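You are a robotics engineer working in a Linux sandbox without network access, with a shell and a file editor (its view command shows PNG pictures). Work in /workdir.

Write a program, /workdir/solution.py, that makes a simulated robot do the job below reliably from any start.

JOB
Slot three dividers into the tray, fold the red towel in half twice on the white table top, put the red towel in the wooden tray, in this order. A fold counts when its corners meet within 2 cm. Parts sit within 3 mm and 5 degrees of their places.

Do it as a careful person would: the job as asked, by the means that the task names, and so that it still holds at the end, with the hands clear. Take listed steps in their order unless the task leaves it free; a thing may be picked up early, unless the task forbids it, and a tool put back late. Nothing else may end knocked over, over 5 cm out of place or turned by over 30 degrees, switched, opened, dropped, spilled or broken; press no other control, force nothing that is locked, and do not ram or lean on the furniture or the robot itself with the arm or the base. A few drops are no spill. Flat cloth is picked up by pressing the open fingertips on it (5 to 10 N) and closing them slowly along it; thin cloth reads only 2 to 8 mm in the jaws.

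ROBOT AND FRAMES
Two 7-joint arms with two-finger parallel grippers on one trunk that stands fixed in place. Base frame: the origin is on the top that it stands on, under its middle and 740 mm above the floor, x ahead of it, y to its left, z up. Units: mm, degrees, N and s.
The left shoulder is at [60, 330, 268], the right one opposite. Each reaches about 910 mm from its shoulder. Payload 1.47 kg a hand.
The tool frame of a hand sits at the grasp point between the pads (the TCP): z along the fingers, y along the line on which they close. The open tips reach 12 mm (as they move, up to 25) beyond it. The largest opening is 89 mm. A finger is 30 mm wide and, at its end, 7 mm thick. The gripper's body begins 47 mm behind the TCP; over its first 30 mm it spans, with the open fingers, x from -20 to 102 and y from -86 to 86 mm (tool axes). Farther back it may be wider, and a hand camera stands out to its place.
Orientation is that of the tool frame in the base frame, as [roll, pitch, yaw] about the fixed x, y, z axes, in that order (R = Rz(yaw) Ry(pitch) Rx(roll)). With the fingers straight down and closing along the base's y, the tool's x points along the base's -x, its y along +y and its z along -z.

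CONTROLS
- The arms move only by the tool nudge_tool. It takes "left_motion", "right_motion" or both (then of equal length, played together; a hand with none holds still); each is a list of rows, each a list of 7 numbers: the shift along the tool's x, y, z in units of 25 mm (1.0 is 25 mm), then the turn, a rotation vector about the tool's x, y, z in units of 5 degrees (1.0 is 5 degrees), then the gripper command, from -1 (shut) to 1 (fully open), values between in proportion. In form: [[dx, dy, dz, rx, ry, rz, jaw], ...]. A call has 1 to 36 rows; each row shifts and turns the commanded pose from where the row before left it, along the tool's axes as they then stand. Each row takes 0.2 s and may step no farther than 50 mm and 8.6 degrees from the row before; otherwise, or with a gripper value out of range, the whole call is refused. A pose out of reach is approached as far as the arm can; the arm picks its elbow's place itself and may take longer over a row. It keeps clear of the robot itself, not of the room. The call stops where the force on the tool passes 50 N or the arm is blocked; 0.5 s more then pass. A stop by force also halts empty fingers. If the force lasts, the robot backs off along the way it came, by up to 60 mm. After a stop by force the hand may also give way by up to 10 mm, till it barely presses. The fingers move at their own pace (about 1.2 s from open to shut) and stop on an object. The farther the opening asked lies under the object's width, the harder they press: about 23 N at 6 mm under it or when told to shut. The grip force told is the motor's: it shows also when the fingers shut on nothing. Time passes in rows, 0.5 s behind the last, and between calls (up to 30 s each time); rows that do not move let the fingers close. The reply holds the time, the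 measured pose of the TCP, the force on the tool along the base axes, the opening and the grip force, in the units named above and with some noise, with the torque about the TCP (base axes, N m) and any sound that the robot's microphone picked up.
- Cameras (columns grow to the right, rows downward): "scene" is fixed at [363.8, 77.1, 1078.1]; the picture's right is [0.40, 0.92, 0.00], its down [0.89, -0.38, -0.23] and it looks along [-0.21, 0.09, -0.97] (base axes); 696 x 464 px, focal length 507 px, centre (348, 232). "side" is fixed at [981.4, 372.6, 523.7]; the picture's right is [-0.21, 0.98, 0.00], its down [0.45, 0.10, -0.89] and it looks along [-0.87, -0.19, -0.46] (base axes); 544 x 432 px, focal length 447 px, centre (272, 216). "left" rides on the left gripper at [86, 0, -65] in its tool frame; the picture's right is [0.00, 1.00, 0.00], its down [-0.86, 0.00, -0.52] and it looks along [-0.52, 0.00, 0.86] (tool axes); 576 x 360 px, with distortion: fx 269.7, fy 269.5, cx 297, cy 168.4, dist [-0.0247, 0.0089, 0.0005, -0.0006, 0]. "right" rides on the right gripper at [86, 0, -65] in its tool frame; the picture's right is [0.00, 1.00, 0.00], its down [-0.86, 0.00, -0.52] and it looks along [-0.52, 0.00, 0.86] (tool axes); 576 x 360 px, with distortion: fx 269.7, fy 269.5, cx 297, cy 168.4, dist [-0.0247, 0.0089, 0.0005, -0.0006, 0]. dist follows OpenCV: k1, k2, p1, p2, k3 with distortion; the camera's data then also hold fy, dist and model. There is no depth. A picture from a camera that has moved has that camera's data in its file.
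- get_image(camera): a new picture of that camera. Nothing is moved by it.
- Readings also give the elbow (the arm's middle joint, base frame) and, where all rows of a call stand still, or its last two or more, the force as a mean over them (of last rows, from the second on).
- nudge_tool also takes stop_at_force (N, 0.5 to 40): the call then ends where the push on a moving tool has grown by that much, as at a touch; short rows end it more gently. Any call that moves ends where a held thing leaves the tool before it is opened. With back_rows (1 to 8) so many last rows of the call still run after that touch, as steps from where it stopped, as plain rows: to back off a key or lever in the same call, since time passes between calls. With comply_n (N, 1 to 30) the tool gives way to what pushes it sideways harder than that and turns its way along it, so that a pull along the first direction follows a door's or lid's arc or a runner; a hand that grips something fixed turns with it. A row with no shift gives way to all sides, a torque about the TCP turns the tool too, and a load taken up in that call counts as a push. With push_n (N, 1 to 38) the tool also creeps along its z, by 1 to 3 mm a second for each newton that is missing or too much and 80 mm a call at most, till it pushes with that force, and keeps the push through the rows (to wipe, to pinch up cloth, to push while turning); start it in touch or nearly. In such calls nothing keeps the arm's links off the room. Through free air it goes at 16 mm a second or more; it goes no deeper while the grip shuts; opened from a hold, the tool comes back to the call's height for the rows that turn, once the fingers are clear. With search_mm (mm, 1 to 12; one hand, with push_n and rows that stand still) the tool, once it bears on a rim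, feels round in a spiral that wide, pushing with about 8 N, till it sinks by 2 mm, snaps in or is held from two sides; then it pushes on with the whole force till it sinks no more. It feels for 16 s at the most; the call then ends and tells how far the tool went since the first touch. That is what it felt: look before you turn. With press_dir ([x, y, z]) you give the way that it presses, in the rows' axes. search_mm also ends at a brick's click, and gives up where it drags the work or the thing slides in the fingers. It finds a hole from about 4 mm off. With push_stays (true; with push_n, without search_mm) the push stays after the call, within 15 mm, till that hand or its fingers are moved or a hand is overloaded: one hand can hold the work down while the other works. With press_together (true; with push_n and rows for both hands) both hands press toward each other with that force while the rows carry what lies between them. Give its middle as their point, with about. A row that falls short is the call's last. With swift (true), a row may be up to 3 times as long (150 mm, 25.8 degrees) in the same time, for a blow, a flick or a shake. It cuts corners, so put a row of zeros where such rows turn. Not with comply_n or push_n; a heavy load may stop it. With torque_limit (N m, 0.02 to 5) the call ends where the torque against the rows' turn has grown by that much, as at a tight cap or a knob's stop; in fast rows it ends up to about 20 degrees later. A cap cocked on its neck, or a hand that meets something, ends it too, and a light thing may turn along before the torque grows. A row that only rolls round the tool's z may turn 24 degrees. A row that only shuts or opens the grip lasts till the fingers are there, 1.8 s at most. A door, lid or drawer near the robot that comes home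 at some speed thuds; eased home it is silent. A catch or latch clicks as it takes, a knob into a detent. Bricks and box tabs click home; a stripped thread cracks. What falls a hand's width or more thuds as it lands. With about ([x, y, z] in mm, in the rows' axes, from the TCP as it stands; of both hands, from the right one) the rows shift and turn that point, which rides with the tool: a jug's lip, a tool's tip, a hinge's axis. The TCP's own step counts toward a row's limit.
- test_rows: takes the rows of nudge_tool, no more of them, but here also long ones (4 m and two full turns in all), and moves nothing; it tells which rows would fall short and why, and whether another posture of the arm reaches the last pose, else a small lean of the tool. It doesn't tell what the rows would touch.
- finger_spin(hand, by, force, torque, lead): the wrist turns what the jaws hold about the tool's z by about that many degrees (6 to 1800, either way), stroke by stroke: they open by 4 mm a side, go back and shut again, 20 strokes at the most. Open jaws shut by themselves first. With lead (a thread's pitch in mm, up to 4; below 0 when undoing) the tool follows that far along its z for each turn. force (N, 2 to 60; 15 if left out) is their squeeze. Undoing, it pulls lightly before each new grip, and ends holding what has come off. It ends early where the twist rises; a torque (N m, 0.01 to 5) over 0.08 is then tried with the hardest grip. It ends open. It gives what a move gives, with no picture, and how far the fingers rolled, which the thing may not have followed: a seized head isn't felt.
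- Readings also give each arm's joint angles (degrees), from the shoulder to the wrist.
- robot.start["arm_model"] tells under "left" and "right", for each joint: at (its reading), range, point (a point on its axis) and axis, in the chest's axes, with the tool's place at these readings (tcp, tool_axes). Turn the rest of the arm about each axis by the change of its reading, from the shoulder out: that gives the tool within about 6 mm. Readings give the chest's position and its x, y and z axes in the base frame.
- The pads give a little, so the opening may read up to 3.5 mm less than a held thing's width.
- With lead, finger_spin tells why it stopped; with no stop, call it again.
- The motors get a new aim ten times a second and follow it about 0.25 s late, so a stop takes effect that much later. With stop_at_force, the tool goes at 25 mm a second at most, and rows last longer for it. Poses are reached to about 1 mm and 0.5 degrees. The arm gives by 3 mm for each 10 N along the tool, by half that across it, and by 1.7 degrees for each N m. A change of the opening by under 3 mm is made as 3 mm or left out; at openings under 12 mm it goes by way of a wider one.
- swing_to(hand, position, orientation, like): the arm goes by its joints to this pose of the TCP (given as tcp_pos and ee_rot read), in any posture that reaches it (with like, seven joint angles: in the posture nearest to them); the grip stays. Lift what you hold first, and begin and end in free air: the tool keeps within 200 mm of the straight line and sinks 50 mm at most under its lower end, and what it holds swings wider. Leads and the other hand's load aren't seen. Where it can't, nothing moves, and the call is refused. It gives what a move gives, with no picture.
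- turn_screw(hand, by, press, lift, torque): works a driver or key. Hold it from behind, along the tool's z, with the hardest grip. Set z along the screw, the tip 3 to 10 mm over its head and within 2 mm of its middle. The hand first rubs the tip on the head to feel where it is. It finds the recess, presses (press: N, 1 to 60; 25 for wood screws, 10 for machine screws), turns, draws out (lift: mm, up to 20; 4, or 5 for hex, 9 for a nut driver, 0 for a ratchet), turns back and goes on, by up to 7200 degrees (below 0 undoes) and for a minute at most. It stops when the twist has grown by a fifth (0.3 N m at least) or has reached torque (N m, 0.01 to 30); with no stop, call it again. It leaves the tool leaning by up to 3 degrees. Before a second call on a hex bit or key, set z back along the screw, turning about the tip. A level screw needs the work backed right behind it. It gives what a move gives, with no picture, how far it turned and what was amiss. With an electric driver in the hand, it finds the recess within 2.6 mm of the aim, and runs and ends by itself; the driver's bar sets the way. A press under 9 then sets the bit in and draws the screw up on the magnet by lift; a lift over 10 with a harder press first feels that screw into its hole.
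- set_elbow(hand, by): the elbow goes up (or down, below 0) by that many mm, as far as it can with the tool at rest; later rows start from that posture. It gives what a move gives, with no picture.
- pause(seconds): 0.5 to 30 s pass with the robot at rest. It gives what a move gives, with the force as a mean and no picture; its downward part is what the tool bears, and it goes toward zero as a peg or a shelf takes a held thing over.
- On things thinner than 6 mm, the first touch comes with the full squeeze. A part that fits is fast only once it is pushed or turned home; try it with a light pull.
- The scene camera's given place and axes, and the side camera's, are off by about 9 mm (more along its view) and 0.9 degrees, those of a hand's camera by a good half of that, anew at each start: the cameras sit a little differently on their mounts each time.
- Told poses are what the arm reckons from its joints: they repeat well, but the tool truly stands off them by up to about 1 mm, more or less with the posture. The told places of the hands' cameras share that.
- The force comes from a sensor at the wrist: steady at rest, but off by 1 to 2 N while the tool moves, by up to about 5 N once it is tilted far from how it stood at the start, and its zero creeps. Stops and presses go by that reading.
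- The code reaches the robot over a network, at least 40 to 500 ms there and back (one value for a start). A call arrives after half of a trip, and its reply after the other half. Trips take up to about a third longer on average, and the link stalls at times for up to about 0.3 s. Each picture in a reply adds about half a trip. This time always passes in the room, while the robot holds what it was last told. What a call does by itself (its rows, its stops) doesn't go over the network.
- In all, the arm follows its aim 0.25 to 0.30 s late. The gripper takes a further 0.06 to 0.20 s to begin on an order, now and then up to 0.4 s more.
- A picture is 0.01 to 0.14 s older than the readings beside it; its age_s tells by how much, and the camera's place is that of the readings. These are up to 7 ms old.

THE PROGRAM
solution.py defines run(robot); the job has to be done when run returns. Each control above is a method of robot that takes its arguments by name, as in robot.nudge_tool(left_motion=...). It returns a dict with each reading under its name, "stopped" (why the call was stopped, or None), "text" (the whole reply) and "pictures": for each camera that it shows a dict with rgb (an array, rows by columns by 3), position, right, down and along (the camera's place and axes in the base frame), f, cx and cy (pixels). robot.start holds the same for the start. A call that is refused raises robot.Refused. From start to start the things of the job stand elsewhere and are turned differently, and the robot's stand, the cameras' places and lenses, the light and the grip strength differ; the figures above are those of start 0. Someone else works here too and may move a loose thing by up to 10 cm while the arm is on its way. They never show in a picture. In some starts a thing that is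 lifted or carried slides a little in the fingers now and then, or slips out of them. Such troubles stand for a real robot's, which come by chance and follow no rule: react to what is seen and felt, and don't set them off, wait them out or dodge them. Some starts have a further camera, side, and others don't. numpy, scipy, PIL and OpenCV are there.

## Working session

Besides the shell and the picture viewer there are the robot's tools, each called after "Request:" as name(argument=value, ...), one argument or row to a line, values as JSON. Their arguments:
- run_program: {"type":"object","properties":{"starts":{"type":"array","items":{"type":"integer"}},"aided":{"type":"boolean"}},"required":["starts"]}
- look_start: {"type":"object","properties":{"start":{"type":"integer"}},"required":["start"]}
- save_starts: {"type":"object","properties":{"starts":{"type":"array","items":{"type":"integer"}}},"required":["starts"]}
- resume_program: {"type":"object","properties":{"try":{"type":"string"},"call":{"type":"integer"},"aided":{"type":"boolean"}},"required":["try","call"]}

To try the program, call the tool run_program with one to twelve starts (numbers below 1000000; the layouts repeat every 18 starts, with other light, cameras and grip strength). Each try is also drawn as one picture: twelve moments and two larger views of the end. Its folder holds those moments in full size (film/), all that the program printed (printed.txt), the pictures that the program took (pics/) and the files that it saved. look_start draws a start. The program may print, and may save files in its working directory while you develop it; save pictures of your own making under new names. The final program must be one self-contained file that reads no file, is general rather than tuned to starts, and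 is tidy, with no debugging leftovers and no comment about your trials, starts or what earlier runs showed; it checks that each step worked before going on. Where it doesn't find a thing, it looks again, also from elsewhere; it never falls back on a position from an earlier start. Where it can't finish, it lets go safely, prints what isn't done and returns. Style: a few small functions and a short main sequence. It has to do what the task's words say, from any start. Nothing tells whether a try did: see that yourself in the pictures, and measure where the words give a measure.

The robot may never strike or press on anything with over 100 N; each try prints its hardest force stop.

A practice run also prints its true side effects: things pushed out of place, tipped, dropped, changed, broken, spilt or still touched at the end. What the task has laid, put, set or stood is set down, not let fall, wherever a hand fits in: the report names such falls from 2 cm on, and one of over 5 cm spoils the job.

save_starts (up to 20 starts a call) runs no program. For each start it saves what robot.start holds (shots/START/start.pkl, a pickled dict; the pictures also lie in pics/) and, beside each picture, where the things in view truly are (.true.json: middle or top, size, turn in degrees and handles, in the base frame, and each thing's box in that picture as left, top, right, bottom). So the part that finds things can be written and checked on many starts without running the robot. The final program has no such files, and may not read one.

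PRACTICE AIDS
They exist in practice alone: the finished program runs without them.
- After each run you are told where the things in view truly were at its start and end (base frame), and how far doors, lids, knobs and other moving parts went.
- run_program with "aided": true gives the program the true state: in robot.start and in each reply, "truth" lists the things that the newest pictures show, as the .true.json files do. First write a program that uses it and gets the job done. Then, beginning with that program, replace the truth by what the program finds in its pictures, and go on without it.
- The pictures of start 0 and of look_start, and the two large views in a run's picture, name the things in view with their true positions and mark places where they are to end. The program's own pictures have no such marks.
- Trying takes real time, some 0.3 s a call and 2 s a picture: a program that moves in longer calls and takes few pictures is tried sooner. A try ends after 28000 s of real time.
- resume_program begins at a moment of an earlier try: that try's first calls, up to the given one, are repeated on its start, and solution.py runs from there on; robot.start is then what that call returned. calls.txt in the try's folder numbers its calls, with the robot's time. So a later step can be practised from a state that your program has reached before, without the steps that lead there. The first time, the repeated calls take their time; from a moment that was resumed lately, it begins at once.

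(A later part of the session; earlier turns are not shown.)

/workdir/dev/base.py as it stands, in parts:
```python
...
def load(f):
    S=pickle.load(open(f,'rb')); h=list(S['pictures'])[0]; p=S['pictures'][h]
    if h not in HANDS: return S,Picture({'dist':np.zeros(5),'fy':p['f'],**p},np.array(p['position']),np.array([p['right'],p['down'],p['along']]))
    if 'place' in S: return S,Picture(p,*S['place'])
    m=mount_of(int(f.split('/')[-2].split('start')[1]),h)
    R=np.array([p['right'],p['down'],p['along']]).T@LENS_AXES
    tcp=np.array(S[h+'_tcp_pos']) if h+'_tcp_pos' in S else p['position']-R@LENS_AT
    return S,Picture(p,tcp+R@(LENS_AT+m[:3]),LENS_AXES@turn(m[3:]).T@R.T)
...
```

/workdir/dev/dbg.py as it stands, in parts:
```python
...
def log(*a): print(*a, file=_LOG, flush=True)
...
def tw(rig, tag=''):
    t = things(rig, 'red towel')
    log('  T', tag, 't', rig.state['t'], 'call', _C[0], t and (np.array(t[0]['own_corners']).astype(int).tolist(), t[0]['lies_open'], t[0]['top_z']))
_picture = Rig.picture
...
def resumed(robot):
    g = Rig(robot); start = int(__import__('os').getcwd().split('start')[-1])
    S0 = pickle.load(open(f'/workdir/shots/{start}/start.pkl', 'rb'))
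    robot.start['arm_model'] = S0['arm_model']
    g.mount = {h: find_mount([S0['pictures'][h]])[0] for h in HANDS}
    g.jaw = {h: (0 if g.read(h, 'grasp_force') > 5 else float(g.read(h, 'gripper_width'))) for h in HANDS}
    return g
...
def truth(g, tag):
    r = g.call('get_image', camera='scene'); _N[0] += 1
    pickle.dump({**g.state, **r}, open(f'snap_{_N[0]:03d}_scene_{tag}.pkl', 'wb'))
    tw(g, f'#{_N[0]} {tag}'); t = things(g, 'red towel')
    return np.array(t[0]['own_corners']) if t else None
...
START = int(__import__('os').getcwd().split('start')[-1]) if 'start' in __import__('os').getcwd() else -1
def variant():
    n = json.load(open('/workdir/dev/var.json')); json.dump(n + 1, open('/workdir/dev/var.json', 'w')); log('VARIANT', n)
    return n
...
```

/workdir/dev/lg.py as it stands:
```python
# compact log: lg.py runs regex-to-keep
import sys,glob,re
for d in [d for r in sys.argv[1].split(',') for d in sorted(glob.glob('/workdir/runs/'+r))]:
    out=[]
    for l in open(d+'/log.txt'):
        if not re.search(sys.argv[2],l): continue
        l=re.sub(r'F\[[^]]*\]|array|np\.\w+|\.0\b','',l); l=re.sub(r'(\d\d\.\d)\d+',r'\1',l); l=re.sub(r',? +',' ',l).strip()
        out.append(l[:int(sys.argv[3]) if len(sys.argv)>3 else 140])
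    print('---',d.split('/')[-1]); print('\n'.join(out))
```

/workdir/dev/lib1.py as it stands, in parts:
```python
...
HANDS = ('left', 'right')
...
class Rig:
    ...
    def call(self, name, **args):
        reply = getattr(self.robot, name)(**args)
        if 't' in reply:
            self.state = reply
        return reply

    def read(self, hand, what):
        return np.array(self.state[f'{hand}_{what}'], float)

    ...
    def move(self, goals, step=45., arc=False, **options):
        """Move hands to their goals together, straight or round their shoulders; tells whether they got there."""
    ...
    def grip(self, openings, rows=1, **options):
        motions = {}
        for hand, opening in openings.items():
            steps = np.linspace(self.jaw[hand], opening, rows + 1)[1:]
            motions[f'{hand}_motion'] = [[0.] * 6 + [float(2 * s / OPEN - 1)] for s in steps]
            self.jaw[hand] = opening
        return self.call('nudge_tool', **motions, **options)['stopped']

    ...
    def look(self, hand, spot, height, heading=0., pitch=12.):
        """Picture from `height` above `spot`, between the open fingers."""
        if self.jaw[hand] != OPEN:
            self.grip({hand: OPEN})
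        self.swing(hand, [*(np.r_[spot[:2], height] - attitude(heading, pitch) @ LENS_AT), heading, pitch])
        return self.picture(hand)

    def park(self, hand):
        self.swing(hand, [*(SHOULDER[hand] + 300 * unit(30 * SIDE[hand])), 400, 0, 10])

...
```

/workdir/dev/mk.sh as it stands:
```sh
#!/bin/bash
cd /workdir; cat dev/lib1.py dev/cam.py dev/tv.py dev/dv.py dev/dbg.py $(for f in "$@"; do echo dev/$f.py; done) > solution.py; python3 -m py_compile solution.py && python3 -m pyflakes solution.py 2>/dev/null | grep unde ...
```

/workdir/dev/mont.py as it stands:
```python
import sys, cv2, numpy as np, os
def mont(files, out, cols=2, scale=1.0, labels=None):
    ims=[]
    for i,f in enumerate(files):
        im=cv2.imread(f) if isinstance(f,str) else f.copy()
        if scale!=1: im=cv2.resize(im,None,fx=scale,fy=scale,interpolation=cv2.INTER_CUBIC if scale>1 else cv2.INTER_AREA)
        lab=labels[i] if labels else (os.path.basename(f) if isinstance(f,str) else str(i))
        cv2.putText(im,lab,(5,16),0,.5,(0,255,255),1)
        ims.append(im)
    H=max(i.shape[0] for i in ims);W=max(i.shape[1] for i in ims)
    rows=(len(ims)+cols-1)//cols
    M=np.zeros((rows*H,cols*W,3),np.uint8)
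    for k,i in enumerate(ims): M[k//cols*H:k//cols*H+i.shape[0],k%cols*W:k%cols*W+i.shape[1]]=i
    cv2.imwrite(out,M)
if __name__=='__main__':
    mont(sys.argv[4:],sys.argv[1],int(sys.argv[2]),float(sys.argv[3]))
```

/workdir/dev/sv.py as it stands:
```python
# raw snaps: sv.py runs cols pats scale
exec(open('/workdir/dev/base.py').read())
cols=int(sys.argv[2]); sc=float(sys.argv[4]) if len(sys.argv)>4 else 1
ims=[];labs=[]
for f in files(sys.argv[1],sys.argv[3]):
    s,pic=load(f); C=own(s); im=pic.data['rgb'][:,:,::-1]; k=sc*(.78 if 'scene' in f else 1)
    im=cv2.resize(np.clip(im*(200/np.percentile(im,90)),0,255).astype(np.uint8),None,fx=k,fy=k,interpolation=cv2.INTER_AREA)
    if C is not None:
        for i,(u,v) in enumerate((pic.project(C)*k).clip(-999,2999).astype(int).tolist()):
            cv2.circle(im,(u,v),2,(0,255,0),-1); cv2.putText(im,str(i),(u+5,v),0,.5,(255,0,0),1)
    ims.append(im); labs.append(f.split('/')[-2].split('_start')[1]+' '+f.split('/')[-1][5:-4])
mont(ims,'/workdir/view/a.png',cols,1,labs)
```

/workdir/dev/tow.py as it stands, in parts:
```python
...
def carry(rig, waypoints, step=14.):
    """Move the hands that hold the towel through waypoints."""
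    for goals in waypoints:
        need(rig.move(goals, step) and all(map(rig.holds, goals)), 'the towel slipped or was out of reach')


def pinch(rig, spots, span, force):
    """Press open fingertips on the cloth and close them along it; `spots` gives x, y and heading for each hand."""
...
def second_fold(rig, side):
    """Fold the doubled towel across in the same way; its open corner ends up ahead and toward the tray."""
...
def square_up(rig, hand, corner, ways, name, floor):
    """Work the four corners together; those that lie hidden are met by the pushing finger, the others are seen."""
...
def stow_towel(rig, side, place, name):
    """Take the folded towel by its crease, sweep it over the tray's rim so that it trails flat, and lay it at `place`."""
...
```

```bash
cd /workdir; cat dev/base.py dev/ov.py; cat > dev/xr.py <<'E'
@guarded
def run(robot):
    rig = resumed(robot); rig.truth = robot.start.get('truth', [])
    side = (1 if START % 18 in (0, 3, 8, 9, 10, 13, 17) else -1); near, far = HANDS[::side]
    place = np.array([267, 550.]) if side > 0 else np.array([117, -600. if START % 18 == 16 else -550.])
    C = truth(rig, 'begin')
    second_fold(rig, side)
    C = truth(rig, 'fold2')
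E
grep -n "names\|corner " runs/040_start8/log.txt | head; grep '  T' runs/040_start8/log.txt | tail -8 | cut -c1-200; grep '  T\|  S' runs/046_start8/log.txt | cut -c1-200;  python3 - <<'E'
import pickle,glob
f=sorted(glob.glob('/workdir/runs/046_start8/snap*'))[-1]
s=pickle.load(open(f,'rb')); print([t for t in s['truth'] if 'towel' in t['name']])
E
```

```text
import sys,pickle,glob,time,os
sys.path.insert(0,'/workdir/dev')
exec(''.join(open(f'/workdir/dev/{n}.py').read() for n in ('lib1','cam','tv','dv')))
LOG=[]
def log(*a): LOG.append(' '.join(map(str,a)))
from mont import mont
np.set_printoptions(precision=1,suppress=True,linewidth=200)
_M={}
def mount_of(st,h):
    if (st,h) not in _M: _M[st,h]=find_mount([pickle.load(open(f'/workdir/shots/{st}/start.pkl','rb'))['pictures'][h]])[0]
    return _M[st,h]
def load(f):
    S=pickle.load(open(f,'rb')); h=list(S['pictures'])[0]; p=S['pictures'][h]
    if h not in HANDS: return S,Picture({'dist':np.zeros(5),'fy':p['f'],**p},np.array(p['position']),np.array([p['right'],p['down'],p['along']]))
    if 'place' in S: return S,Picture(p,*S['place'])
    m=mount_of(int(f.split('/')[-2].split('start')[1]),h)
    R=np.array([p['right'],p['down'],p['along']]).T@LENS_AXES
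    tcp=np.array(S[h+'_tcp_pos']) if h+'_tcp_pos' in S else p['position']-R@LENS_AT
    return S,Picture(p,tcp+R@(LENS_AT+m[:3]),LENS_AXES@turn(m[3:]).T@R.T)
def own(S):
    T=[t for t in S.get('truth',[]) if t['name']=='red towel']
    return np.array(T[0]['own_corners']) if T else None
def ortho(pic,c,S,res=1.,z=2.,ang=0):
    s=np.arange(-S/2,S/2,res); g=grid(s,s)@turn([0,0,ang])[:2,:2].T
    uv=pic.project(lifted(g+c[:2],z)).astype(np.float32); rgb=pic.data['rgb']
    return np.clip(cv2.remap(np.ascontiguousarray(rgb[:,:,::-1]),uv[...,0],uv[...,1],cv2.INTER_LINEAR)*(210/np.percentile(rgb,90)),0,255).astype(np.uint8)
def files(runs,pats):
    return [f for r in runs.split(',') for d in sorted(glob.glob('/workdir/runs/'+r)) for f in sorted(glob.glob(d+'/snap_*')) if any(p in f.split('/')[-1] for p in pats.split(','))]
# ortho views: ov.py runs cols pats size res [cx]
exec(open('/workdir/dev/base.py').read())
cols=int(sys.argv[2]); S=int(sys.argv[4]) if len(sys.argv)>4 else 600; res=float(sys.argv[5]) if len(sys.argv)>5 else 2.
ims=[];labs=[]
for f in files(sys.argv[1],sys.argv[3]):
    s,pic=load(f); C=own(s); o=towel_outline(pic)
    c=(o.min(0)+o.max(0))/2 if o is not None else np.array([300,0.])
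    im=ortho(pic,c,S,res)
    if C is not None:
        for i,q in enumerate(pic.hit(pic.project(C),2)):
            u,v=((q[:2]-c+S/2)/res).astype(int)[::-1].tolist()
            cv2.circle(im,(u,v),2,(0,255,0),-1); cv2.putText(im,str(i),(u+5,v),0,.5,(255,0,0),1)
    ims.append(im); labs.append(f.split('/')[-2].split('_start')[1]+' '+f.split('/')[-1][5:-4].replace('left','L').replace('right','R')+' @%d,%d'%(c[0],c[1]))
mont(ims,'/workdir/view/a.png',cols,1,labs)
  T #1 half t 242.9 call 5 ([[449, -10, -51], [445, 305, -44], [180, 316, 51], [190, -2, 41]], 0.67, 72.0)
  T #2 run t 249.4 call 9 ([[449, -10, -51], [444, 305, -45], [192, 320, 2], [191, 10, 11]], 0.71, 37.0)
  T #3 run t 251.7 call 11 ([[449, -10, -51], [444, 305, -45], [192, 320, 2], [191, 10, 11]], 0.71, 37.0)
  T #4 double t 291.6 call 28 ([[351, -11, 47], [344, 310, 49], [335, 318, 47], [335, 5, 53]], 0.06, 263.0)
  T #5 double t 297.4 call 31 ([[520, -12, 26], [517, 309, 28], [507, 318, 27], [503, 5, 33]], 0.08, 243.0)
  T #6 landed t 303.6 call 33 ([[415, -11, 2], [416, 312, 1], [414, 321, 1], [415, -6, 1]], 0.49, 32.0)
  T #7 landed t 303.6 call 34 ([[415, -11, 2], [416, 312, 1], [414, 321, 1], [415, -6, 1]], 0.49, 32.0)
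  T #8 run t 314.9 call 41 ([[415, -11, 2], [416, 312, 1], [414, 321, 1], [415, -6, 1]], 0.51, 9.0)
  T #1 run t 316.5 call 2 ([[415, -11, 2], [416, 312, 1], [414, 321, 1], [415, -6, 1]], 0.51, 9.0)
  S over t 320.9 call 3 | l [ 214  155  120 -180    0    0] F[0.8, 0.4, 0.1] w88.8 | r [ 320 -480  400    0   10    0] F[-0.1, 0.1, 0.4] w59.6 
  S over t 326.1 call 5 | l [ 214  154  120 -180    0    0] F[0.8, 0.3, 0.0] w88.8 | r [411 153 120   0   0   0] F[-0.7, 0.4, 0.1] w59.6 
  S touch t 331.0 call 7 | l [214 155  15 180   0   0] F[0.4, 0.1, 0.1] w88.8 | r [410 156  16   0   0   0] F[-0.6, 0.6, 1.8] w88.8 stopped in row 10 (right hand): the force on the tool change
  S pressed t 332.4 call 8 | l [215 154  14 180   0   0] F[-0.3, 0.9, 7.0] w89.3 | r [410 156  16   0   0   0] F[-0.8, -0.2, 5.6] w88.8 
  S pinched t 340.6 call 10 | l [ 213  157   43 -180    1    0] F[0.6, 0.3, -0.4] w3.6 | r [410 153  42   0   0   0] F[-0.9, 0.6, 0.0] w4.8 
  T #2 pinched t 340.6 call 11 ([[415, 26, 2], [431, 262, 2], [429, 277, 1], [416, 28, 1]], 0.4, 51.0)
  S up t 344.4 call 12 | l [ 212  154  210 -180    0    0] F[1.6, 0.0, -0.1] w3.6 | r [409 155 210   0   0   0] F[-0.9, -0.1, 0.0] w4.8 
  T #3 up t 344.4 call 13 ([[416, 146, 56], [420, 157, 77], [424, 150, 55], [412, 153, 58]], 0.07, 217.0)
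  S up t 348.9 call 15 | l [219 197 204 180   0   0] F[3.1, 0.0, 0.5] w3.6 | r [417 208 202   0   0   0] F[-1.6, 0.0, 0.2] w4.8 
  T #4 up t 348.9 call 16 ([[421, 202, 48], [427, 211, 67], [428, 210, 46], [416, 209, 50]], 0.06, 208.0)
  S laid t 354.9 call 17 | l [ 223   10   42 -180    0  -25] F[2.3, 0.0, 0.3] w3.6 | r [420  10  43   0   0  25] F[-0.8, 0.0, 0.2] w4.8 
  T #5 laid t 354.9 call 18 ([[427, 119, 1], [435, 124, 6], [435, 140, 5], [426, 129, 3]], 0.23, 49.0)
  T #6 laid t 354.9 call 19 ([[427, 119, 1], [435, 124, 6], [435, 140, 5], [426, 129, 3]], 0.23, 49.0)
  T #7 run t 370.2 call 27 ([[427, 120, 1], [435, 123, 6], [435, 140, 5], [426, 129, 3]], 0.27, 20.0)
[{'name': 'red towel', 'centre': [327.0, 60.0, 5.0], 'corners': [[214.0, -17.0, 4.0], [427.0, -24.0, 1.0], [435.0, 140.0, 5.0], [223.0, 152.0, 3.0]], 'top_z': 20.0, 'own_corners': [[427.0, 120.0, 1.0], [435.0, 123.0, 6.0], [435.0, 140.0, 5.0], [426.0, 129.0, 3.0]], 'lies_open': 0.27}]
```

```bash
cd /workdir; cat > dev/xr.py <<'E'
@guarded
def run(robot):
    rig = resumed(robot); rig.truth = robot.start.get('truth', [])
    side = (1 if START % 18 in (0, 3, 8, 9, 10, 13, 17) else -1); near, far = HANDS[::side]
    place = np.array([267, 550.]) if side > 0 else np.array([117, -600. if START % 18 == 16 else -550.])
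    C = truth(rig, 'begin')
    second_fold(rig, side)
    C = truth(rig, 'fold2')
    try: square_up(rig, near, np.array([410, 150 * side]), np.diag([1., side]), 1, 0)
    except Setback as e: log('SETBACK', e)
    C = truth(rig, 'squared')
    try: stow_towel(rig, side, place, 0)
    except Setback as e: log('SETBACK', e)
    C = truth(rig, 'end')
E
python3 - <<'E'
s=open('/workdir/dev/dbg.py').read()
s=s.replace("t and (np.array(t[0]['own_corners']).astype(int).tolist(), t[0]['lies_open'], t[0]['top_z']))","t and (np.array(t[0]['own_corners']).astype(int).tolist(), t[0]['lies_open'], t[0]['top_z'], 'spread', int(np.linalg.norm(np.array(t[0]['own_corners'])[:, None] - t[0]['own_corners'], axis=2).max())))")
open('/workdir/dev/dbg.py','w').write(s)
E
dev/mk.sh tow xr
```

```text
(no output)
```

Request:
resume_program(
  try="040_start8",
  call=169,
  aided=true,
)

```text
start 8: the program ran to its end; ended at 664 s after 208 calls; force stops 2, the hardest at 62 N; side effects: none; picture: runs/059_start8/film.png
truly, at the start (base frame, mm): tray divider middle [262.0, -159.0, 30.0], turned 145.0 degrees; tray divider middle [284.0, -126.0, 30.0], turned 145.0 degrees; tray divider middle [307.0, -93.0, 30.0], turned 145.0 degrees; red towel middle [210.0, 162.0, 20.0], its own corners [[270.0, 258.0, 1.0], [165.0, 260.0, 3.0], [83.0, 53.0, 1.0], [297.0, 104.0, 1.0]], 28% lying open; white table top top [100.0, 200.0, 0.0], turned 90.0 degrees; wooden tray top [274.0, 550.0, 6.0], turned 90.0 degrees; wooden tray middle [222.0, 550.0, 20.0], turned 90.0 degrees; slotted block middle [284.0, -126.0, 11.0], turned 145.0 degrees
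truly, at the end (base frame, mm): tray divider middle [262.0, -159.0, 30.0], turned 145.0 degrees; tray divider middle [284.0, -126.0, 30.0], turned 145.0 degrees; tray divider middle [307.0, -93.0, 30.0], turned 145.0 degrees; red towel middle [300.0, 569.0, 20.0], its own corners [[425.0, 504.0, 9.0], [293.0, 521.0, 7.0], [323.0, 496.0, 7.0], [336.0, 523.0, 15.0]], 23% lying open; white table top top [100.0, 200.0, 0.0], turned 90.0 degrees; wooden tray top [311.0, 554.0, 6.0], turned 92.0 degrees; wooden tray middle [259.0, 552.0, 20.0], turned 92.0 degrees
```

```bash
cd /workdir; python3 dev/lg.py '059*' '.' 170 | head -90
```

```text
--- 059_start8
T #1 begin t 315 call 1 ([[415 -11 2] [416 312 1] [414 321 1] [415 -6 1]] 0.51 9 'spread' 332)
T #2 secondfold t 318.3 call 5 ([[415 -11 2] [416 312 1] [414 321 1] [415 -6 1]] 0.51 9 'spread' 332)
rect [310.1 153.6] 0.15728753805160522 [211.7 321.7] 0.9899374506453192
S pinched t 346.1 call 13 | l [ 215 154 46 -180 0 0] w3.6 | r [408 152 43 0 0 0] w3.9
T #3 fourfold t 353.8 call 17 ([[406 187 51] [404 196 57] [401 194 32] [397 196 53]] 0.07 211 'spread' 25)
T #4 fold2 t 372.3 call 26 ([[410 148 1] [410 166 1] [403 188 1] [408 154 4]] 0.28 17 'spread' 40)
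T #5 squareup t 378 call 29 ([[410 148 1] [410 166 1] [403 188 1] [408 154 4]] 0.28 17 'spread' 40)
stack [408. 186.] [-0.3 16.9]
S touch 29.6 t 385.6 call 33 | l [377 137 30 0 0 0] w0 | r [ 320 -480 400 0 10 0] w40 stopped in row 10 (left hand): the force on the tool changed
T #6 squareup t 393.1 call 39 ([[407 172 1] [403 194 1] [395 211 1] [405 178 4]] 0.29 16 'spread' 40)
stack [404. 209.] [-2.3 18.4]
S touch 29.5 t 400.8 call 43 | l [375 158 30 0 0 0] w0 | r [ 320 -480 400 0 10 0] w40 stopped in row 10 (left hand): the force on the tool changed
T #7 squareup t 408.4 call 49 ([[405 193 1] [399 216 1] [389 230 1] [402 198 3]] 0.29 16 'spread' 40)
stack [401.4 228. ] [-2.4 19.4]
S touch 24.3 t 416.5 call 53 | l [388 243 24 0 0 0] w0 | r [ 320 -480 400 0 10 0] w40 stopped in row 12 (left hand): the force on the tool changed
T #8 pushed t 425.2 call 59 ([[405 188 1] [400 208 1] [387 219 1] [401 192 9]] 0.28 16 'spread' 35)
T #9 pushed t 434.1 call 65 ([[396 189 1] [392 213 1] [378 222 1] [393 195 5]] 0.29 16 'spread' 37)
T #10 squareup t 439.1 call 68 ([[396 189 1] [392 213 1] [378 222 1] [393 195 5]] 0.29 16 'spread' 37)
stack [402. 220.8] [ 4.2 13.9]
S touch 29.7 t 446.9 call 72 | l [367 175 30 0 0 0] w0 | r [ 320 -480 400 0 10 0] w40 stopped in row 10 (left hand): the force on the tool changed
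T #11 squareup t 454.5 call 78 ([[396 204 1] [391 228 1] [376 237 1] [393 210 4]] 0.29 16 'spread' 38)
stack [402.2 235. ] [ 4.8 14.2]
S touch 29.7 t 462.2 call 82 | l [366 189 30 0 0 0] w0 | r [ 320 -480 400 0 10 0] w40 stopped in row 10 (left hand): the force on the tool changed
T #12 squareup t 469.5 call 88 ([[396 207 1] [390 232 1] [375 240 1] [393 212 4]] 0.29 16 'spread' 39)
stack [401.7 237.9] [ 4.8 14.7]
S touch 24.3 t 477.7 call 92 | l [389 253 24 0 0 0] w0 | r [ 320 -480 400 0 10 0] w40 stopped in row 12 (left hand): the force on the tool changed
T #13 pushed t 486 call 98 ([[395 205 1] [388 218 1] [375 234 1] [392 209 9]] 0.28 16 'spread' 35)
T #14 pushed t 495.3 call 104 ([[386 207 1] [377 229 1] [364 238 1] [384 212 6]] 0.28 16 'spread' 38)
T #15 squareup t 500.3 call 107 ([[386 207 1] [377 229 1] [364 238 1] [384 212 6]] 0.28 16 'spread' 38)
stack [390. 235.9] [ 5.5 14.5]
S touch 29.6 t 507.9 call 111 | l [353 190 30 0 0 0] w0 | r [ 320 -480 400 0 10 0] w40 stopped in row 10 (left hand): the force on the tool changed
T #16 squareup t 515.5 call 117 ([[392 230 1] [383 254 1] [368 260 1] [389 235 5]] 0.29 16 'spread' 38)
stack [396.9 257.9] [ 4.9 13.5]
S touch 29.5 t 523.3 call 121 | l [360 212 30 0 0 0] w0 | r [ 320 -480 400 0 10 0] w40 stopped in row 10 (left hand): the force on the tool changed
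T #17 squareup t 530.9 call 127 ([[392 240 1] [382 264 1] [367 270 1] [389 245 4]] 0.29 16 'spread' 39)
stack [397.3 267. ] [ 5.4 13.3]
S touch 24.3 t 539 call 131 | l [384 282 24 0 0 0] w0 | r [ 320 -480 400 0 10 0] w40 stopped in row 11 (left hand): the force on the tool changed
T #18 pushed t 547.3 call 137 ([[392 239 1] [380 251 1] [367 266 1] [387 242 10]] 0.29 16 'spread' 36)
T #19 pushed t 556.5 call 143 ([[384 242 1] [373 265 1] [359 269 1] [381 246 5]] 0.29 16 'spread' 36)
SETBACK the corners of the fold lay apart
T #20 squared t 556.5 call 144 ([[384 242 1] [373 265 1] [359 269 1] [381 246 5]] 0.29 16 'spread' 36)
T #21 stowtowel t 562.3 call 147 ([[384 242 1] [373 265 1] [359 269 1] [381 246 5]] 0.29 16 'spread' 36)
packet [314.9 145.5] 28.1 [211.6 174.1]
S pinched t 574.7 call 153 | l [342 95 46 29 0 0] w5.9 | r [ 320 -480 400 0 10 0] w40
T #22 hanging t 584.9 call 157 ([[365 483 55] [355 498 73] [353 498 50] [353 495 67]] 0.1 232 'spread' 25)
T #23 laid t 595.6 call 163 ([[314 475 28] [255 519 12] [293 492 13] [287 512 29]] 0.18 57 'spread' 75)
T #24 squareup t 604.3 call 168 ([[326 473 15] [255 519 11] [294 493 13] [290 513 29]] 0.2 57 'spread' 84)
stack [341.5 473.1] [13.6 1.3]
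S touch 35.5 t 611.3 call 172 | l [296 506 36 0 0 0] w0 | r [ 320 -480 400 0 10 0] w40 stopped in row 8 (left hand): the force on the tool changed
T #25 squareup t 618.3 call 178 ([[342 481 22] [255 519 7] [285 495 9] [295 522 23]] 0.21 49 'spread' 96)
stack [357. 483.] [11.2 14.9]
S touch 36.3 t 625.6 call 182 | l [314 530 36 0 0 0] w0 | r [ 320 -480 400 0 10 0] w40 stopped in row 8 (left hand): the force on the tool changed
T #26 squareup t 633.2 call 188 ([[377 483 17] [255 519 7] [285 494 7] [297 521 14]] 0.23 49 'spread' 127)
stack [380. 483.] [-0.7 -0. ]
S touch 30.3 t 641.2 call 192 | l [367 468 30 0 0 0] w0 | r [ 320 -480 400 0 10 0] w40 stopped in row 10 (left hand): the force on the tool changed
T #27 pushed t 648.5 call 198 ([[387 500 9] [255 519 7] [285 494 7] [298 520 15]] 0.23 49 'spread' 133)
STOP 653.7 stopped in row 5 (left hand): the force on the tool passed its limit at 56 N (the readings are from after the stop); the commanded pose is now the mea
STOP 657.2 stopped in row 3 (left hand): the force on the tool passed its limit at 62 N (the readings are from after the stop); the commanded pose is now the mea
T #28 pushed t 658.1 call 204 ([[390 504 9] [258 523 7] [288 498 7] [302 524 15]] 0.23 49 'spread' 133)
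T #29 squareup t 663.6 call 207 ([[425 504 9] [293 521 7] [323 496 7] [336 523 15]] 0.23 49 'spread' 133)
stack [425. 497.1] [ 5.4 -1. ]
T #30 end t 663.6 call 208 ([[425 504 9] [293 521 7] [323 496 7] [336 523 15]] 0.23 49 'spread' 133)
```

```bash
cd /workdir; ls -lt --time-style=+%d_%H:%M dev/*.py | awk '{print $6,$7}' | tr '\n' ' '; for f in tow0 tow1 tow2; do echo "== $f"; grep -A1 '^def ' dev/$f.py | grep -v '^--' | cut -c1-150 | grep -E '^def|"""' ; done; ls runs | sed 's/_start/:/' | tr '\n' ' '
```

```text
26_00:33 dev/dbg.py 26_00:33 dev/xr.py 26_00:32 dev/x15.py 26_00:32 dev/lib1.py 26_00:32 dev/div.py 26_00:23 dev/dv.py 26_00:17 dev/x16.py 26_00:00 dev/t16.py 26_00:00 dev/t15.py 25_23:59 dev/t14.py 25_23:47 dev/t11.py 25_23:47 dev/cam.py 25_23:46 dev/t13.py 25_23:45 dev/t12.py 25_23:44 dev/base.py 25_22:51 dev/oc.py 25_22:51 dev/t10.py 25_22:51 dev/x8.py 25_22:51 dev/tow.py 25_22:51 dev/tv.py 25_22:44 dev/x14.py 25_22:37 dev/x13.py 25_22:26 dev/x12.py 25_22:26 dev/xl.py 25_22:22 dev/x11.py 25_22:04 dev/x10.py 25_21:50 dev/tow2.py 25_21:50 dev/lib1_old.py 25_21:43 dev/x9.py 25_21:01 dev/tow1.py 25_19:50 dev/t9.py 25_19:49 dev/t8.py 25_19:48 dev/lg.py 25_19:42 dev/x7.py 25_19:38 dev/x6.py 25_19:35 dev/ov2.py 25_19:09 dev/x5.py 25_18:59 dev/x4.py 25_18:53 dev/x3.py 25_18:48 dev/x2.py 25_18:44 dev/x1.py 25_18:40 dev/tow0.py 25_18:34 dev/tc.py 25_18:34 dev/tv_old.py 25_18:18 dev/sv.py 25_18:18 dev/ov.py 25_18:13 dev/t7.py 25_18:12 dev/t6.py 25_18:12 dev/t5.py 25_18:12 dev/t4.py 25_18:09 dev/t3.py 25_18:08 dev/t2.py 25_18:06 dev/t1.py 25_18:00 dev/e15.py 25_17:56 dev/vis1.py 25_17:50 dev/e14.py 25_17:46 dev/e13.py 25_17:42 dev/e12.py 25_17:40 dev/e11.py 25_17:26 dev/e10.py 25_17:26 dev/vis0.py 25_17:20 dev/e9.py 25_17:12 dev/e8.py 25_17:07 dev/e7.py 25_17:03 dev/l7.py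 25_17:00 dev/e6.py 25_16:56 dev/e5.py 25_16:54 dev/e4.py 25_16:50 dev/e3.py 25_16:47 dev/e2.py 25_16:47 dev/lib0.py 25_16:46 dev/geo.py 25_16:45 dev/mont.py 25_16:44 dev/e1.py == tow0
def twist(hand, xy, heading):
def reaches(hand, xy, heading):
def holds(rig, hand):
def pinch(rig, hand, xy, heading, span=38., force=7.):
def shifted(rig, hand, z):
def let_go(rig, hand):
def survey(rig, hand, y):
def take_corner(rig, hand, corner):
def take_tip(rig, hand, outline, away_from):
    """Pinch the towel well inside the end of it that lies farthest from a point."""
def trail(rig, hand, middle):
    """Let the towel hang from one hand and lay it out behind that hand."""
def abreast(x, middle, span, z, splay):
def stretch(rig, middle, span, splay, most):
    """Lift the towel with both hands and part them until it is taut; gives their distance."""
== tow1
def twist(hand, xy, heading):
def reaches(hand, xy, heading):
def holds(rig, hand):
def pinch(rig, hand, xy, heading, span=38., force=7.):
def shifted(rig, hand, z):
def let_go(rig, hand):
def survey(rig, hand, y):
def can_take(hand, corner):
def take_corner(rig, hand, corner):
def take_heap(rig, hand, xy):
def abreast(x, middle, span, z, splay, pitch=0.):
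def stretch(rig, middle, span, height, splay, most):
    """Lift the towel with both hands and part them until it is taut; gives their distance."""
def hang(rig, hand, axis, twisted=0.):
def take_lowest(rig, hand, axis):
    """Take the lowest tip of the hanging towel between the pads; gives its height, or None."""
def unfold(rig, middle):
def free_corner(rig, hand):
    """The tip that lies farthest out on the table beside a hand that holds the towel's diagonal, or None."""
def find_corner(rig, hand, spot, radius=60.):
def pinch_corner(rig, hand, spot):
    """Pinch up a corner along its middle line; gives how far its tip stands out from the TCP."""
def take_edge(rig, middle):
def glide(rig, waypoints, step=14.):
    """Move both hands through waypoints (each a pose for either hand) at an even pace."""
def curtain(rig, middle):
def lying_corners(rig, middle):
def half_lay(rig, middle, span):
    """Lay the lower half of the towel, held by a short edge; gives the corner on each hand's side."""
def fold_over(rig, ends, insets):
def flatten(rig, middle):
    """From the diagonal hold to the first fold."""
== tow2
def holds(rig, hand):
def holders(rig):
def shifted(rig, hand, z):
def abreast(x, middle, span, z, splay=SPLAY):
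def glide(rig, waypoints, step=14.):
    """Move both hands through waypoints (each a pose for either hand) at an even pace."""
def pinch(rig, hand, xy, heading, span, force):
def corners_in(pic):
def pinch_corner(rig, hand, spot):
    """Pinch up the corner near a spot along its middle line; gives the corner and how far it stands out from the TCP."""
def take_heap(rig, hand, xy):
def stretch(rig, middle, span, most, height, splay=SPLAY):
    """Lift the towel with both hands and part them until it is taut; gives their distance."""
def hang(rig, hand, axis, twisted=0.):
def take_lowest(rig, hand, axis):
    """Take the lowest tip of the hanging towel between the pads; gives its height, or None."""
def take_diagonal(rig, side):
    """From any hold, pass the towel from hand to hand by its lowest tip until two opposite corners are held."""
def free_corner(rig, hand):
    """The tip that lies farthest out on the table beside a hand that holds the towel's diagonal, or None."""
def take_edge(rig, side):
    """From the diagonal, lay a third corner out on the table and take it with the hand that is farther from it."""
def lying_corners(rig, middle):
    """The flat corners that lie ahead of the hands, or None."""
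def half_lay(rig, middle):
    """Lay the lower half of the towel, held by a short edge, flat on the table; gives the corner on each hand's side."""
def fold_over(rig, ends, insets):
def put_down(rig, middle):
def fold_once(rig, side):
002:0 003:7 004:12 004:5 004:7 005:3 006:0 006:1 006:10 006:13 006:16 006:17 006:2 006:3 006:4 006:6 006:8 006:9 007:0 007:1 007:13 007:14 007:16 007:17 007:2 007:3 007:7 007:8 008:14 009:14 010:1 010:12 010:13 010:17 010:4 010:6 011:4 012:1 012:12 012:13 012:16 012:3 012:4 012:6 012:9 013:16 014:16 015:16 016:16 017:16 018:16 019:0 019:1 019:12 019:16 019:3 019:4 019:6 019:9 020:16 021:16 022:16 023:16 024:16 025:0 025:1 025:12 025:16 025:3 025:4 025:6 025:9 026:0 026:1 026:4 026:9 027:0 027:1 027:3 027:4 027:6 027:9 028:0 029:0 030:0 031:0 032:0 033:10 033:12 033:2 033:5 033:8 033:9 034:8 035:8 036:12 037:0 037:1 037:13 037:2 037:3 037:5 037:7 037:8 038:8 039:10 040:8 041:8 042:8 043:8 044:8 045:8 046:8 047:8 048:8 049:8 050:8 051:8 052:8 053:11 053:12 053:17 053:3 054:0 054:14 055:13 055:14 055:3 055:6 055:7 055:8 056:14 057:8 058:14 058:6 058:7 058:8 059:8 
```

```bash
cd /workdir; python3 dev/sv.py 059_start8 3 '_002,_003,_005,_021,_022,_023,_024' .75
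```

```text
(no output)
```

View /workdir/view/a.png

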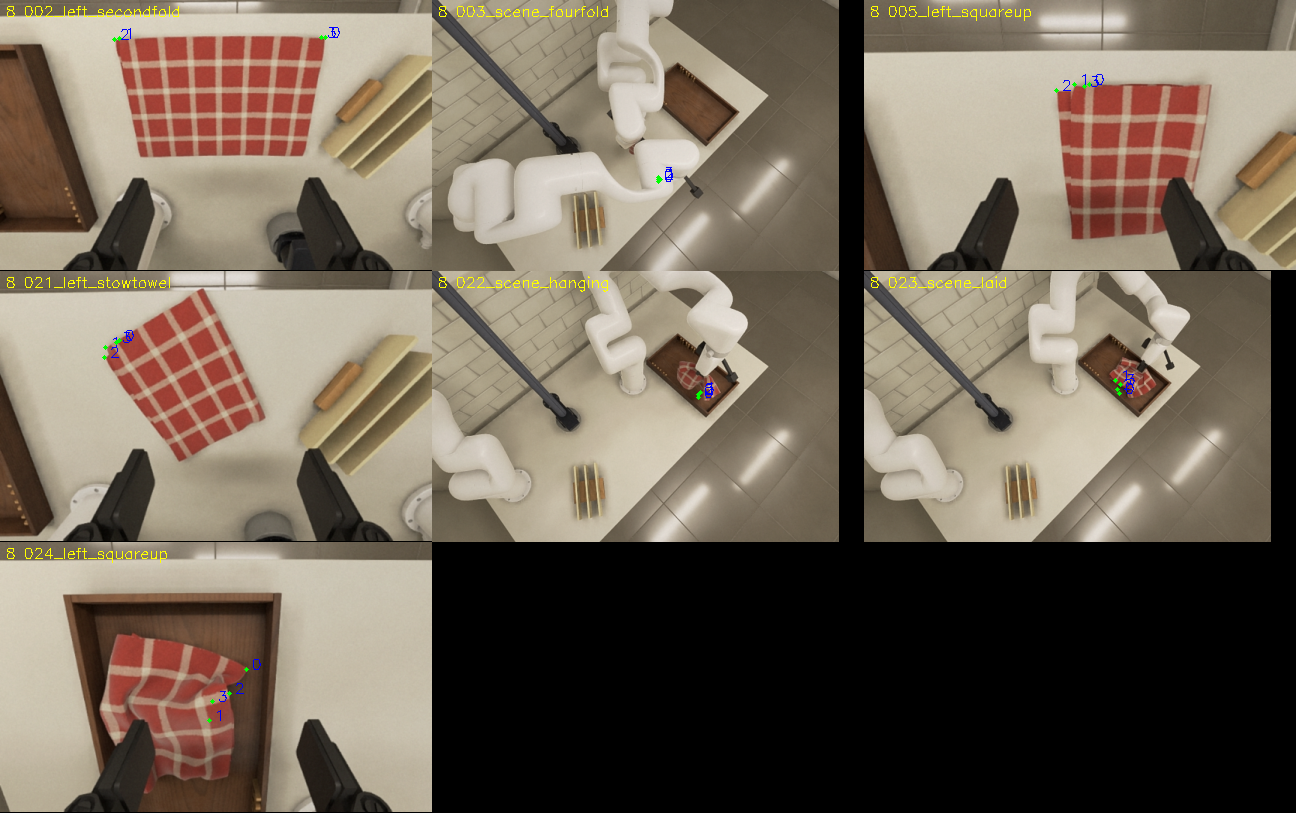

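```bash
cd /workdir; sed -n '/^def half_lay/,$p' dev/tow2.py; for r in 033_start8 033_start9 033_start10 034_start8 035_start8 036_start12 037* 038* 039*; do for d in runs/$r; do echo "-- $d"; grep '  T' $d/log.txt | tail -3 | cut -c1-130; done; done 2>/dev/null | head -70
```

```text
def half_lay(rig, middle):
    """Lay the lower half of the towel, held by a short edge, flat on the table; gives the corner on each hand's side."""
    rig.move(abreast(350, middle, 200, 200), step=20)
    span = stretch(rig, middle, 215, 310, 480)
    for attempt in range(3):
        if len(holders(rig)) < 2 or span > 305:
            return None
        rig.move(abreast(555, middle, span, 455), step=15); rig.call('pause', seconds=2.)
        glide(rig, [abreast(x, middle, span, z) for x, z in ((295, 325), (220, 210))]); show(rig, 'half')
        ends = lying_corners(rig, middle)
        if ends or attempt == 2:
            return ends
        rig.move(abreast(330, middle, span, 480), step=20)


def fold_over(rig, ends, insets):
    heading, centre = bearing(ends['left'] - ends['right']) - 90, (ends['left'] + ends['right']) / 2
    span = np.linalg.norm(rig.pose('left')[:2] - rig.pose('right')[:2])
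    lead = np.mean(insets) * np.cos(np.radians(SPLAY))

    def at(ahead, z):
        return {hand: [*(centre + ahead * unit(heading) + span / 2 * unit(heading + 90 * SIDE[hand])), z, heading + SPLAY * SIDE[hand], 0] for hand in HANDS}

    glide(rig, [at(-205 + (205 - lead) * np.sin(a), 33 + 165 * np.cos(a)) for a in np.linspace(0, np.pi / 2, 8)]); show(rig, 'landed')
    for hand in HANDS: rig.picture(hand, 'landed')
    rig.grip({hand: 50 for hand in HANDS}, 6)
    rig.move({hand: shifted(rig, hand, 120) for hand in HANDS}, step=15)


def put_down(rig, middle):
    rig.move(abreast(225, middle, 230, 80), step=15)
    rig.grip({hand: 45 for hand in HANDS})
    rig.move(abreast(280, middle, 420, 260, 45))


def fold_once(rig, side):
    near, far = HANDS[::int(side)]
    middle = 160 * side
    if len(holders(rig)) == 2:
        put_down(rig, middle)
    if not holders(rig):
        rig.park(near); rig.grip({far: OPEN})
        outline = towel_outline(rig.look(far, [430, 110 * side], 400)); rig.park(far)
        take_heap(rig, near, outline.mean(0))
    if not (take_diagonal(rig, side) and take_edge(rig, side)):
        return False
    ends = half_lay(rig, middle)
    if not ends:
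        return False
    put_down(rig, middle); rig.park(far)
    taken = [pinch_corner(rig, hand, ends[hand]) for hand in (near, far)]
    ends = all(taken) and half_lay(rig, middle)
    if not ends:
        return False
    fold_over(rig, ends, [inset for _, inset in taken])
    rig.park(far); rig.grip({near: OPEN}); rig.look(near, [400, middle], 330)
    return True
-- runs/033_start8
  T #29 landed t 241.1 call 134 ([[406, -3, 1], [406, 307, 12], [367, 321, 1], [373, 13, 3]], 0.41, 35.0)
  T #30 flatten t 255.6 call 141 ([[391, -8, 1], [409, 305, 12], [382, 318, 7], [365, 14, 2]], 0.41, 28.0)
  T #31 folded t 255.6 call 142 ([[391, -8, 1], [409, 305, 12], [382, 318, 7], [365, 14, 2]], 0.41, 28.0)
-- runs/033_start9
  T #27 landed t 289.9 call 133 ([[413, -17, 1], [414, 251, 1], [353, 258, 2], [368, -3, 5]], 0.34, 59.0)
  T #28 flatten t 306.9 call 140 ([[430, -12, 1], [415, 256, 1], [366, 268, 17], [384, -4, 6]], 0.34, 43.0)
  T #29 folded t 306.9 call 141 ([[430, -12, 1], [415, 256, 1], [366, 268, 17], [384, -4, 6]], 0.34, 43.0)
-- runs/033_start10
  T #26 landed t 236.3 call 127 ([[379, 42, 96], [339, 317, 19], [460, 379, -51], [459, 60, -81]], 0.46, 111.0)
  T #27 flatten t 249.9 call 134 ([[437, 38, 5], [339, 317, 19], [460, 379, -51], [460, 60, -81]], 0.46, 29.0)
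  T #28 folded t 249.9 call 135 ([[437, 38, 5], [339, 317, 19], [460, 379, -51], [460, 60, -81]], 0.46, 29.0)
-- runs/034_start8
  T #10 landed t 255.8 call 18 ([[333, 2, 1], [360, 325, 1], [318, 328, 9], [329, 26, 2]], 0.38, 22.0)
  T #11 landed t 255.8 call 19 ([[333, 2, 1], [360, 325, 1], [318, 328, 9], [329, 26, 2]], 0.38, 22.0)
  T #12 run t 265.2 call 24 ([[333, 2, 1], [360, 325, 1], [318, 328, 9], [329, 26, 2]], 0.38, 22.0)
-- runs/035_start8
  T #5 half t 251.9 call 41 ([[490, 357, -124], [466, 279, -32], [218, 356, 191], [373, 305, 11]], 0.27, 196.0)
  T #6 half t 251.9 call 42 ([[491, 357, -123], [466, 279, -32], [218, 356, 191], [373, 305, 11]], 0.27, 196.0)
  T #7 half t 251.9 call 43 ([[491, 357, -123], [466, 279, -32], [218, 356, 191], [373, 305, 11]], 0.27, 196.0)
-- runs/036_start12
  T #9 landed t 302.0 call 34 ([[471, -40, 7], [282, -191, 1], [281, -241, 8], [421, 34, 1]], 0.42, 33.0)
  T #10 landed t 302.0 call 35 ([[471, -40, 7], [282, -191, 1], [281, -241, 8], [421, 34, 1]], 0.42, 33.0)
  T #11 run t 310.8 call 39 ([[471, -40, 7], [282, -191, 1], [281, -241, 8], [421, 34, 1]], 0.42, 33.0)
-- runs/037_start0
  T #41 freecorner t 396.0 call 217 ([[261, -133, 123], [419, 76, 1], [260, 423, 125], [404, 209, 1]], 0.34, 135.0)
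  T #42 pinchcorner t 406.3 call 223 ([[261, -133, 123], [422, 66, 1], [308, 362, 1], [394, 196, 1]], 0.39, 135.0)
  T #43 half t 450.8 call 245 ([[220, 22, 208], [240, 238, 2], [466, 310, -35], [447, -12, 1]], 0.59, 220.0)
-- runs/037_start1
  T #30 freecorner t 302.8 call 181 ([[261, 136, 128], [217, -70, 1], [258, -421, 122], [394, -194, 4]], 0.28, 139.0)
  T #31 freecorner t 302.8 call 182 ([[261, 136, 128], [217, -70, 1], [259, -421, 122], [394, -194, 4]], 0.28, 139.0)
  T #32 pinchcorner t 311.9 call 188 ([[160, 60, 25], [192, -112, 1], [259, -421, 122], [391, -195, 4]], 0.32, 138.0)
-- runs/037_start13
  T #43 half t 498.4 call 243 ([[426, -6, 5], [422, 316, 4], [222, 325, 203], [224, 26, 207]], 0.52, 233.0)
  T #44 half t 517.2 call 248 ([[426, -8, 4], [429, 314, 4], [219, 323, 205], [225, 28, 206]], 0.52, 232.0)
  T #45 half t 536.0 call 253 ([[427, -7, 4], [429, 316, 4], [219, 325, 205], [224, 27, 206]], 0.53, 232.0)
-- runs/037_start2
  T #75 side t 580.3 call 355 ([[294, -19, 315], [243, -70, 179], [338, -105, 381], [313, -76, 698]], 0.14, 700.0)
  T #76 side t 582.0 call 357 ([[294, -19, 315], [243, -70, 179], [337, -105, 381], [314, -76, 698]], 0.14, 700.0)
  T #77 side t 583.7 call 359 ([[294, -19, 315], [243, -70, 179], [338, -105, 381], [314, -76, 698]], 0.14, 700.0)
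-- runs/037_start3
  T #35 freecorner t 444.2 call 217 ([[261, -142, 126], [386, 52, 1], [260, 416, 117], [414, 209, 10]], 0.33, 148.0)
  T #36 freecorner t 444.2 call 218 ([[261, -142, 126], [386, 52, 1], [260, 416, 118], [414, 209, 10]], 0.33, 148.0)
  T #37 pinchcorner t 454.5 call 224 ([[112, -75, 1], [376, 63, 1], [260, 416, 118], [427, 216, 10]], 0.54, 132.0)
-- runs/037_start5
  T #33 half t 410.6 call 206 ([[220, -36, 211], [229, -315, 205], [465, -317, 1], [411, -17, 1]], 0.56, 221.0)
  T #34 half t 430.6 call 211 ([[221, -34, 211], [228, -311, 207], [466, -316, 1], [414, -16, 1]], 0.56, 220.0)
  T #35 half t 450.0 call 216 ([[221, -33, 213], [229, -315, 206], [463, -316, 1], [412, -16, 1]], 0.56, 222.0)
-- runs/037_start7
  T #43 half t 470.1 call 244 ([[220, -15, 93], [222, -279, 210], [384, -270, 1], [428, -69, 1]], 0.34, 224.0)
  T #44 half t 488.5 call 249 ([[220, -12, 95], [224, -277, 208], [381, -266, 1], [427, -66, 1]], 0.34, 222.0)
  T #45 half t 506.7 call 254 ([[218, -10, 96], [223, -278, 209], [381, -267, 1], [427, -66, 3]], 0.35, 222.0)
-- runs/037_start8
  T #65 freecorner t 571.4 call 321 ([[260, -139, 119], [348, 69, 7], [260, 413, 127], [260, 117, 10]], 0.21, 148.0)
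  T #66 freecorner t 571.4 call 322 ([[261, -139, 119], [348, 69, 7], [260, 413, 127], [260, 117, 10]], 0.22, 148.0)
  T #67 pinchcorner t 580.6 call 328 ([[261, -139, 119], [352, 63, 6], [242, 356, 1], [250, 79, 2]], 0.27, 144.0)
-- runs/038_start8
  T #4 landed t 249.4 call 10 ([[456, -2, -38], [450, 312, -29], [425, 311, 3], [420, 0, 5]], 0.42, 37.0)
  T #5 landed t 249.4 call 11 ([[456, -2, -38], [450, 312, -29], [425, 311, 3], [420, 0, 5]], 0.42, 37.0)
  T #6 run t 259.6 call 17 ([[456, -2, -38], [450, 312, -29], [425, 311, 3], [420, 0, 5]], 0.42, 37.0)
-- runs/039_start10
  T #4 landed t 171.8 call 10 ([[471, 18, -7], [416, 331, 1], [387, 316, 18], [446, 12, 3]], 0.45, 41.0)
  T #5 landed t 171.8 call 11 ([[471, 18, -7], [416, 331, 1], [387, 316, 18], [446, 12, 3]], 0.45, 41.0)
  T #6 run t 182.3 call 17 ([[471, 18, -7], [416, 331, 1], [383, 319, 13], [446, 12, 3]], 0.45, 40.0)
```

```bash
cd /workdir; cat > dev/xr.py <<'E'
@guarded
def run(robot):
    rig = resumed(robot); rig.truth = robot.start.get('truth', [])
    side = 1; near, far = HANDS[::side]
    v = variant()
    yc = 153.6 + 9
    gap, inset, force = [(70, 43, 8), (60, 22, 8), (60, 12, 10)][v]
    hf = 90 if v < 2 else 0
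    xf = 416 - inset
    pinch(rig, {far: [xf, yc, hf]}, gap, force)
    rig.move({far: [xf, yc, 34, hf]}, 8)
    pinch(rig, {near: [216, yc, 180]}, 60, 8)
    span = xf - 216
    def at(y, z, roll=0):
        return {near: [208, y * side, z, 180, 0, -roll * side], far: [208 + span, y * side, z, hf, roll * (hf > 0), roll * side * (hf == 0)]}
    carry(rig, [at(MIDDLE, 210), at(195, 205)], 12)
    rig.call('pause', seconds=1.)
    truth(rig, 'fourfold')
    carry(rig, [at(195, 175), at(95, 118, 10), at(30, 42, 25)], 10)
    truth(rig, 'laid')
    rig.grip(dict.fromkeys(HANDS, 40), 4)
    rig.move(at(15, 110, 25), 12)
    rig.move(at(30, 220), 25)
    rig.park(far); rig.look(near, [380, 110], 300)
E
echo 0 > dev/var.json; dev/mk.sh tow xr
```

```text
(no output)
```

Request:
resume_program(
  try="040_start8",
  call=169,
  aided=true,
)

```text
start 8: the program ran to its end; ended at 322 s after 5 calls; force stops 0; side effects: none; picture: runs/060_start8/film.png
truly, at the start (base frame, mm): tray divider middle [262.0, -159.0, 30.0], turned 145.0 degrees; tray divider middle [284.0, -126.0, 30.0], turned 145.0 degrees; tray divider middle [307.0, -93.0, 30.0], turned 145.0 degrees; red towel middle [210.0, 162.0, 20.0], its own corners [[270.0, 258.0, 1.0], [165.0, 260.0, 3.0], [83.0, 53.0, 1.0], [297.0, 104.0, 1.0]], 28% lying open; white table top top [100.0, 200.0, 0.0], turned 90.0 degrees; wooden tray top [274.0, 550.0, 6.0], turned 90.0 degrees; wooden tray middle [222.0, 550.0, 20.0], turned 90.0 degrees; slotted block middle [284.0, -126.0, 11.0], turned 145.0 degrees
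truly, at the end (base frame, mm): tray divider middle [262.0, -159.0, 30.0], turned 145.0 degrees; tray divider middle [284.0, -126.0, 30.0], turned 145.0 degrees; tray divider middle [307.0, -93.0, 30.0], turned 145.0 degrees; red towel middle [312.0, 154.0, 2.0], its own corners [[415.0, -11.0, 2.0], [416.0, 312.0, 1.0], [414.0, 321.0, 1.0], [415.0, -6.0, 1.0]], 51% lying open; white table top top [100.0, 200.0, 0.0], turned 90.0 degrees; wooden tray top [274.0, 550.0, 6.0], turned 90.0 degrees; slotted block middle [284.0, -126.0, 11.0], turned 145.0 degrees
crashed
```

Request:
resume_program(
  try="040_start8",
  call=169,
  aided=true,
)

```text
start 8: the program ran to its end; ended at 323 s after 5 calls; force stops 0; side effects: none; picture: runs/061_start8/film.png
truly, at the start (base frame, mm): tray divider middle [262.0, -159.0, 30.0], turned 145.0 degrees; tray divider middle [284.0, -126.0, 30.0], turned 145.0 degrees; tray divider middle [307.0, -93.0, 30.0], turned 145.0 degrees; red towel middle [210.0, 162.0, 20.0], its own corners [[270.0, 258.0, 1.0], [165.0, 260.0, 3.0], [83.0, 53.0, 1.0], [297.0, 104.0, 1.0]], 28% lying open; white table top top [100.0, 200.0, 0.0], turned 90.0 degrees; wooden tray top [274.0, 550.0, 6.0], turned 90.0 degrees; wooden tray middle [222.0, 550.0, 20.0], turned 90.0 degrees; slotted block middle [284.0, -126.0, 11.0], turned 145.0 degrees
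truly, at the end (base frame, mm): tray divider middle [262.0, -159.0, 30.0], turned 145.0 degrees; tray divider middle [284.0, -126.0, 30.0], turned 145.0 degrees; tray divider middle [307.0, -93.0, 30.0], turned 145.0 degrees; red towel middle [312.0, 154.0, 2.0], its own corners [[415.0, -11.0, 2.0], [416.0, 312.0, 1.0], [414.0, 321.0, 1.0], [415.0, -6.0, 1.0]], 51% lying open; white table top top [100.0, 200.0, 0.0], turned 90.0 degrees; wooden tray top [274.0, 550.0, 6.0], turned 90.0 degrees; slotted block middle [284.0, -126.0, 11.0], turned 145.0 degrees
crashed
```

Request:
resume_program(
  try="040_start8",
  call=169,
  aided=true,
)

```text
start 8: the program ran to its end; ended at 322 s after 5 calls; force stops 3, the hardest at 74 N; side effects: none; picture: runs/062_start8/film.png
truly, at the start (base frame, mm): tray divider middle [262.0, -159.0, 30.0], turned 145.0 degrees; tray divider middle [284.0, -126.0, 30.0], turned 145.0 degrees; tray divider middle [307.0, -93.0, 30.0], turned 145.0 degrees; red towel middle [210.0, 162.0, 20.0], its own corners [[270.0, 258.0, 1.0], [165.0, 260.0, 3.0], [83.0, 53.0, 1.0], [297.0, 104.0, 1.0]], 28% lying open; white table top top [100.0, 200.0, 0.0], turned 90.0 degrees; wooden tray top [274.0, 550.0, 6.0], turned 90.0 degrees; wooden tray middle [222.0, 550.0, 20.0], turned 90.0 degrees; slotted block middle [284.0, -126.0, 11.0], turned 145.0 degrees
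truly, at the end (base frame, mm): tray divider middle [262.0, -159.0, 30.0], turned 145.0 degrees; tray divider middle [284.0, -126.0, 30.0], turned 145.0 degrees; tray divider middle [307.0, -93.0, 30.0], turned 145.0 degrees; red towel middle [312.0, 154.0, 2.0], its own corners [[415.0, -11.0, 2.0], [416.0, 312.0, 1.0], [414.0, 321.0, 1.0], [415.0, -6.0, 1.0]], 51% lying open; white table top top [100.0, 200.0, 0.0], turned 90.0 degrees; wooden tray top [274.0, 550.0, 6.0], turned 90.0 degrees; slotted block middle [284.0, -126.0, 11.0], turned 145.0 degrees; wooden tray middle [222.0, 550.0, 20.0], turned 90.0 degrees
crashed
```

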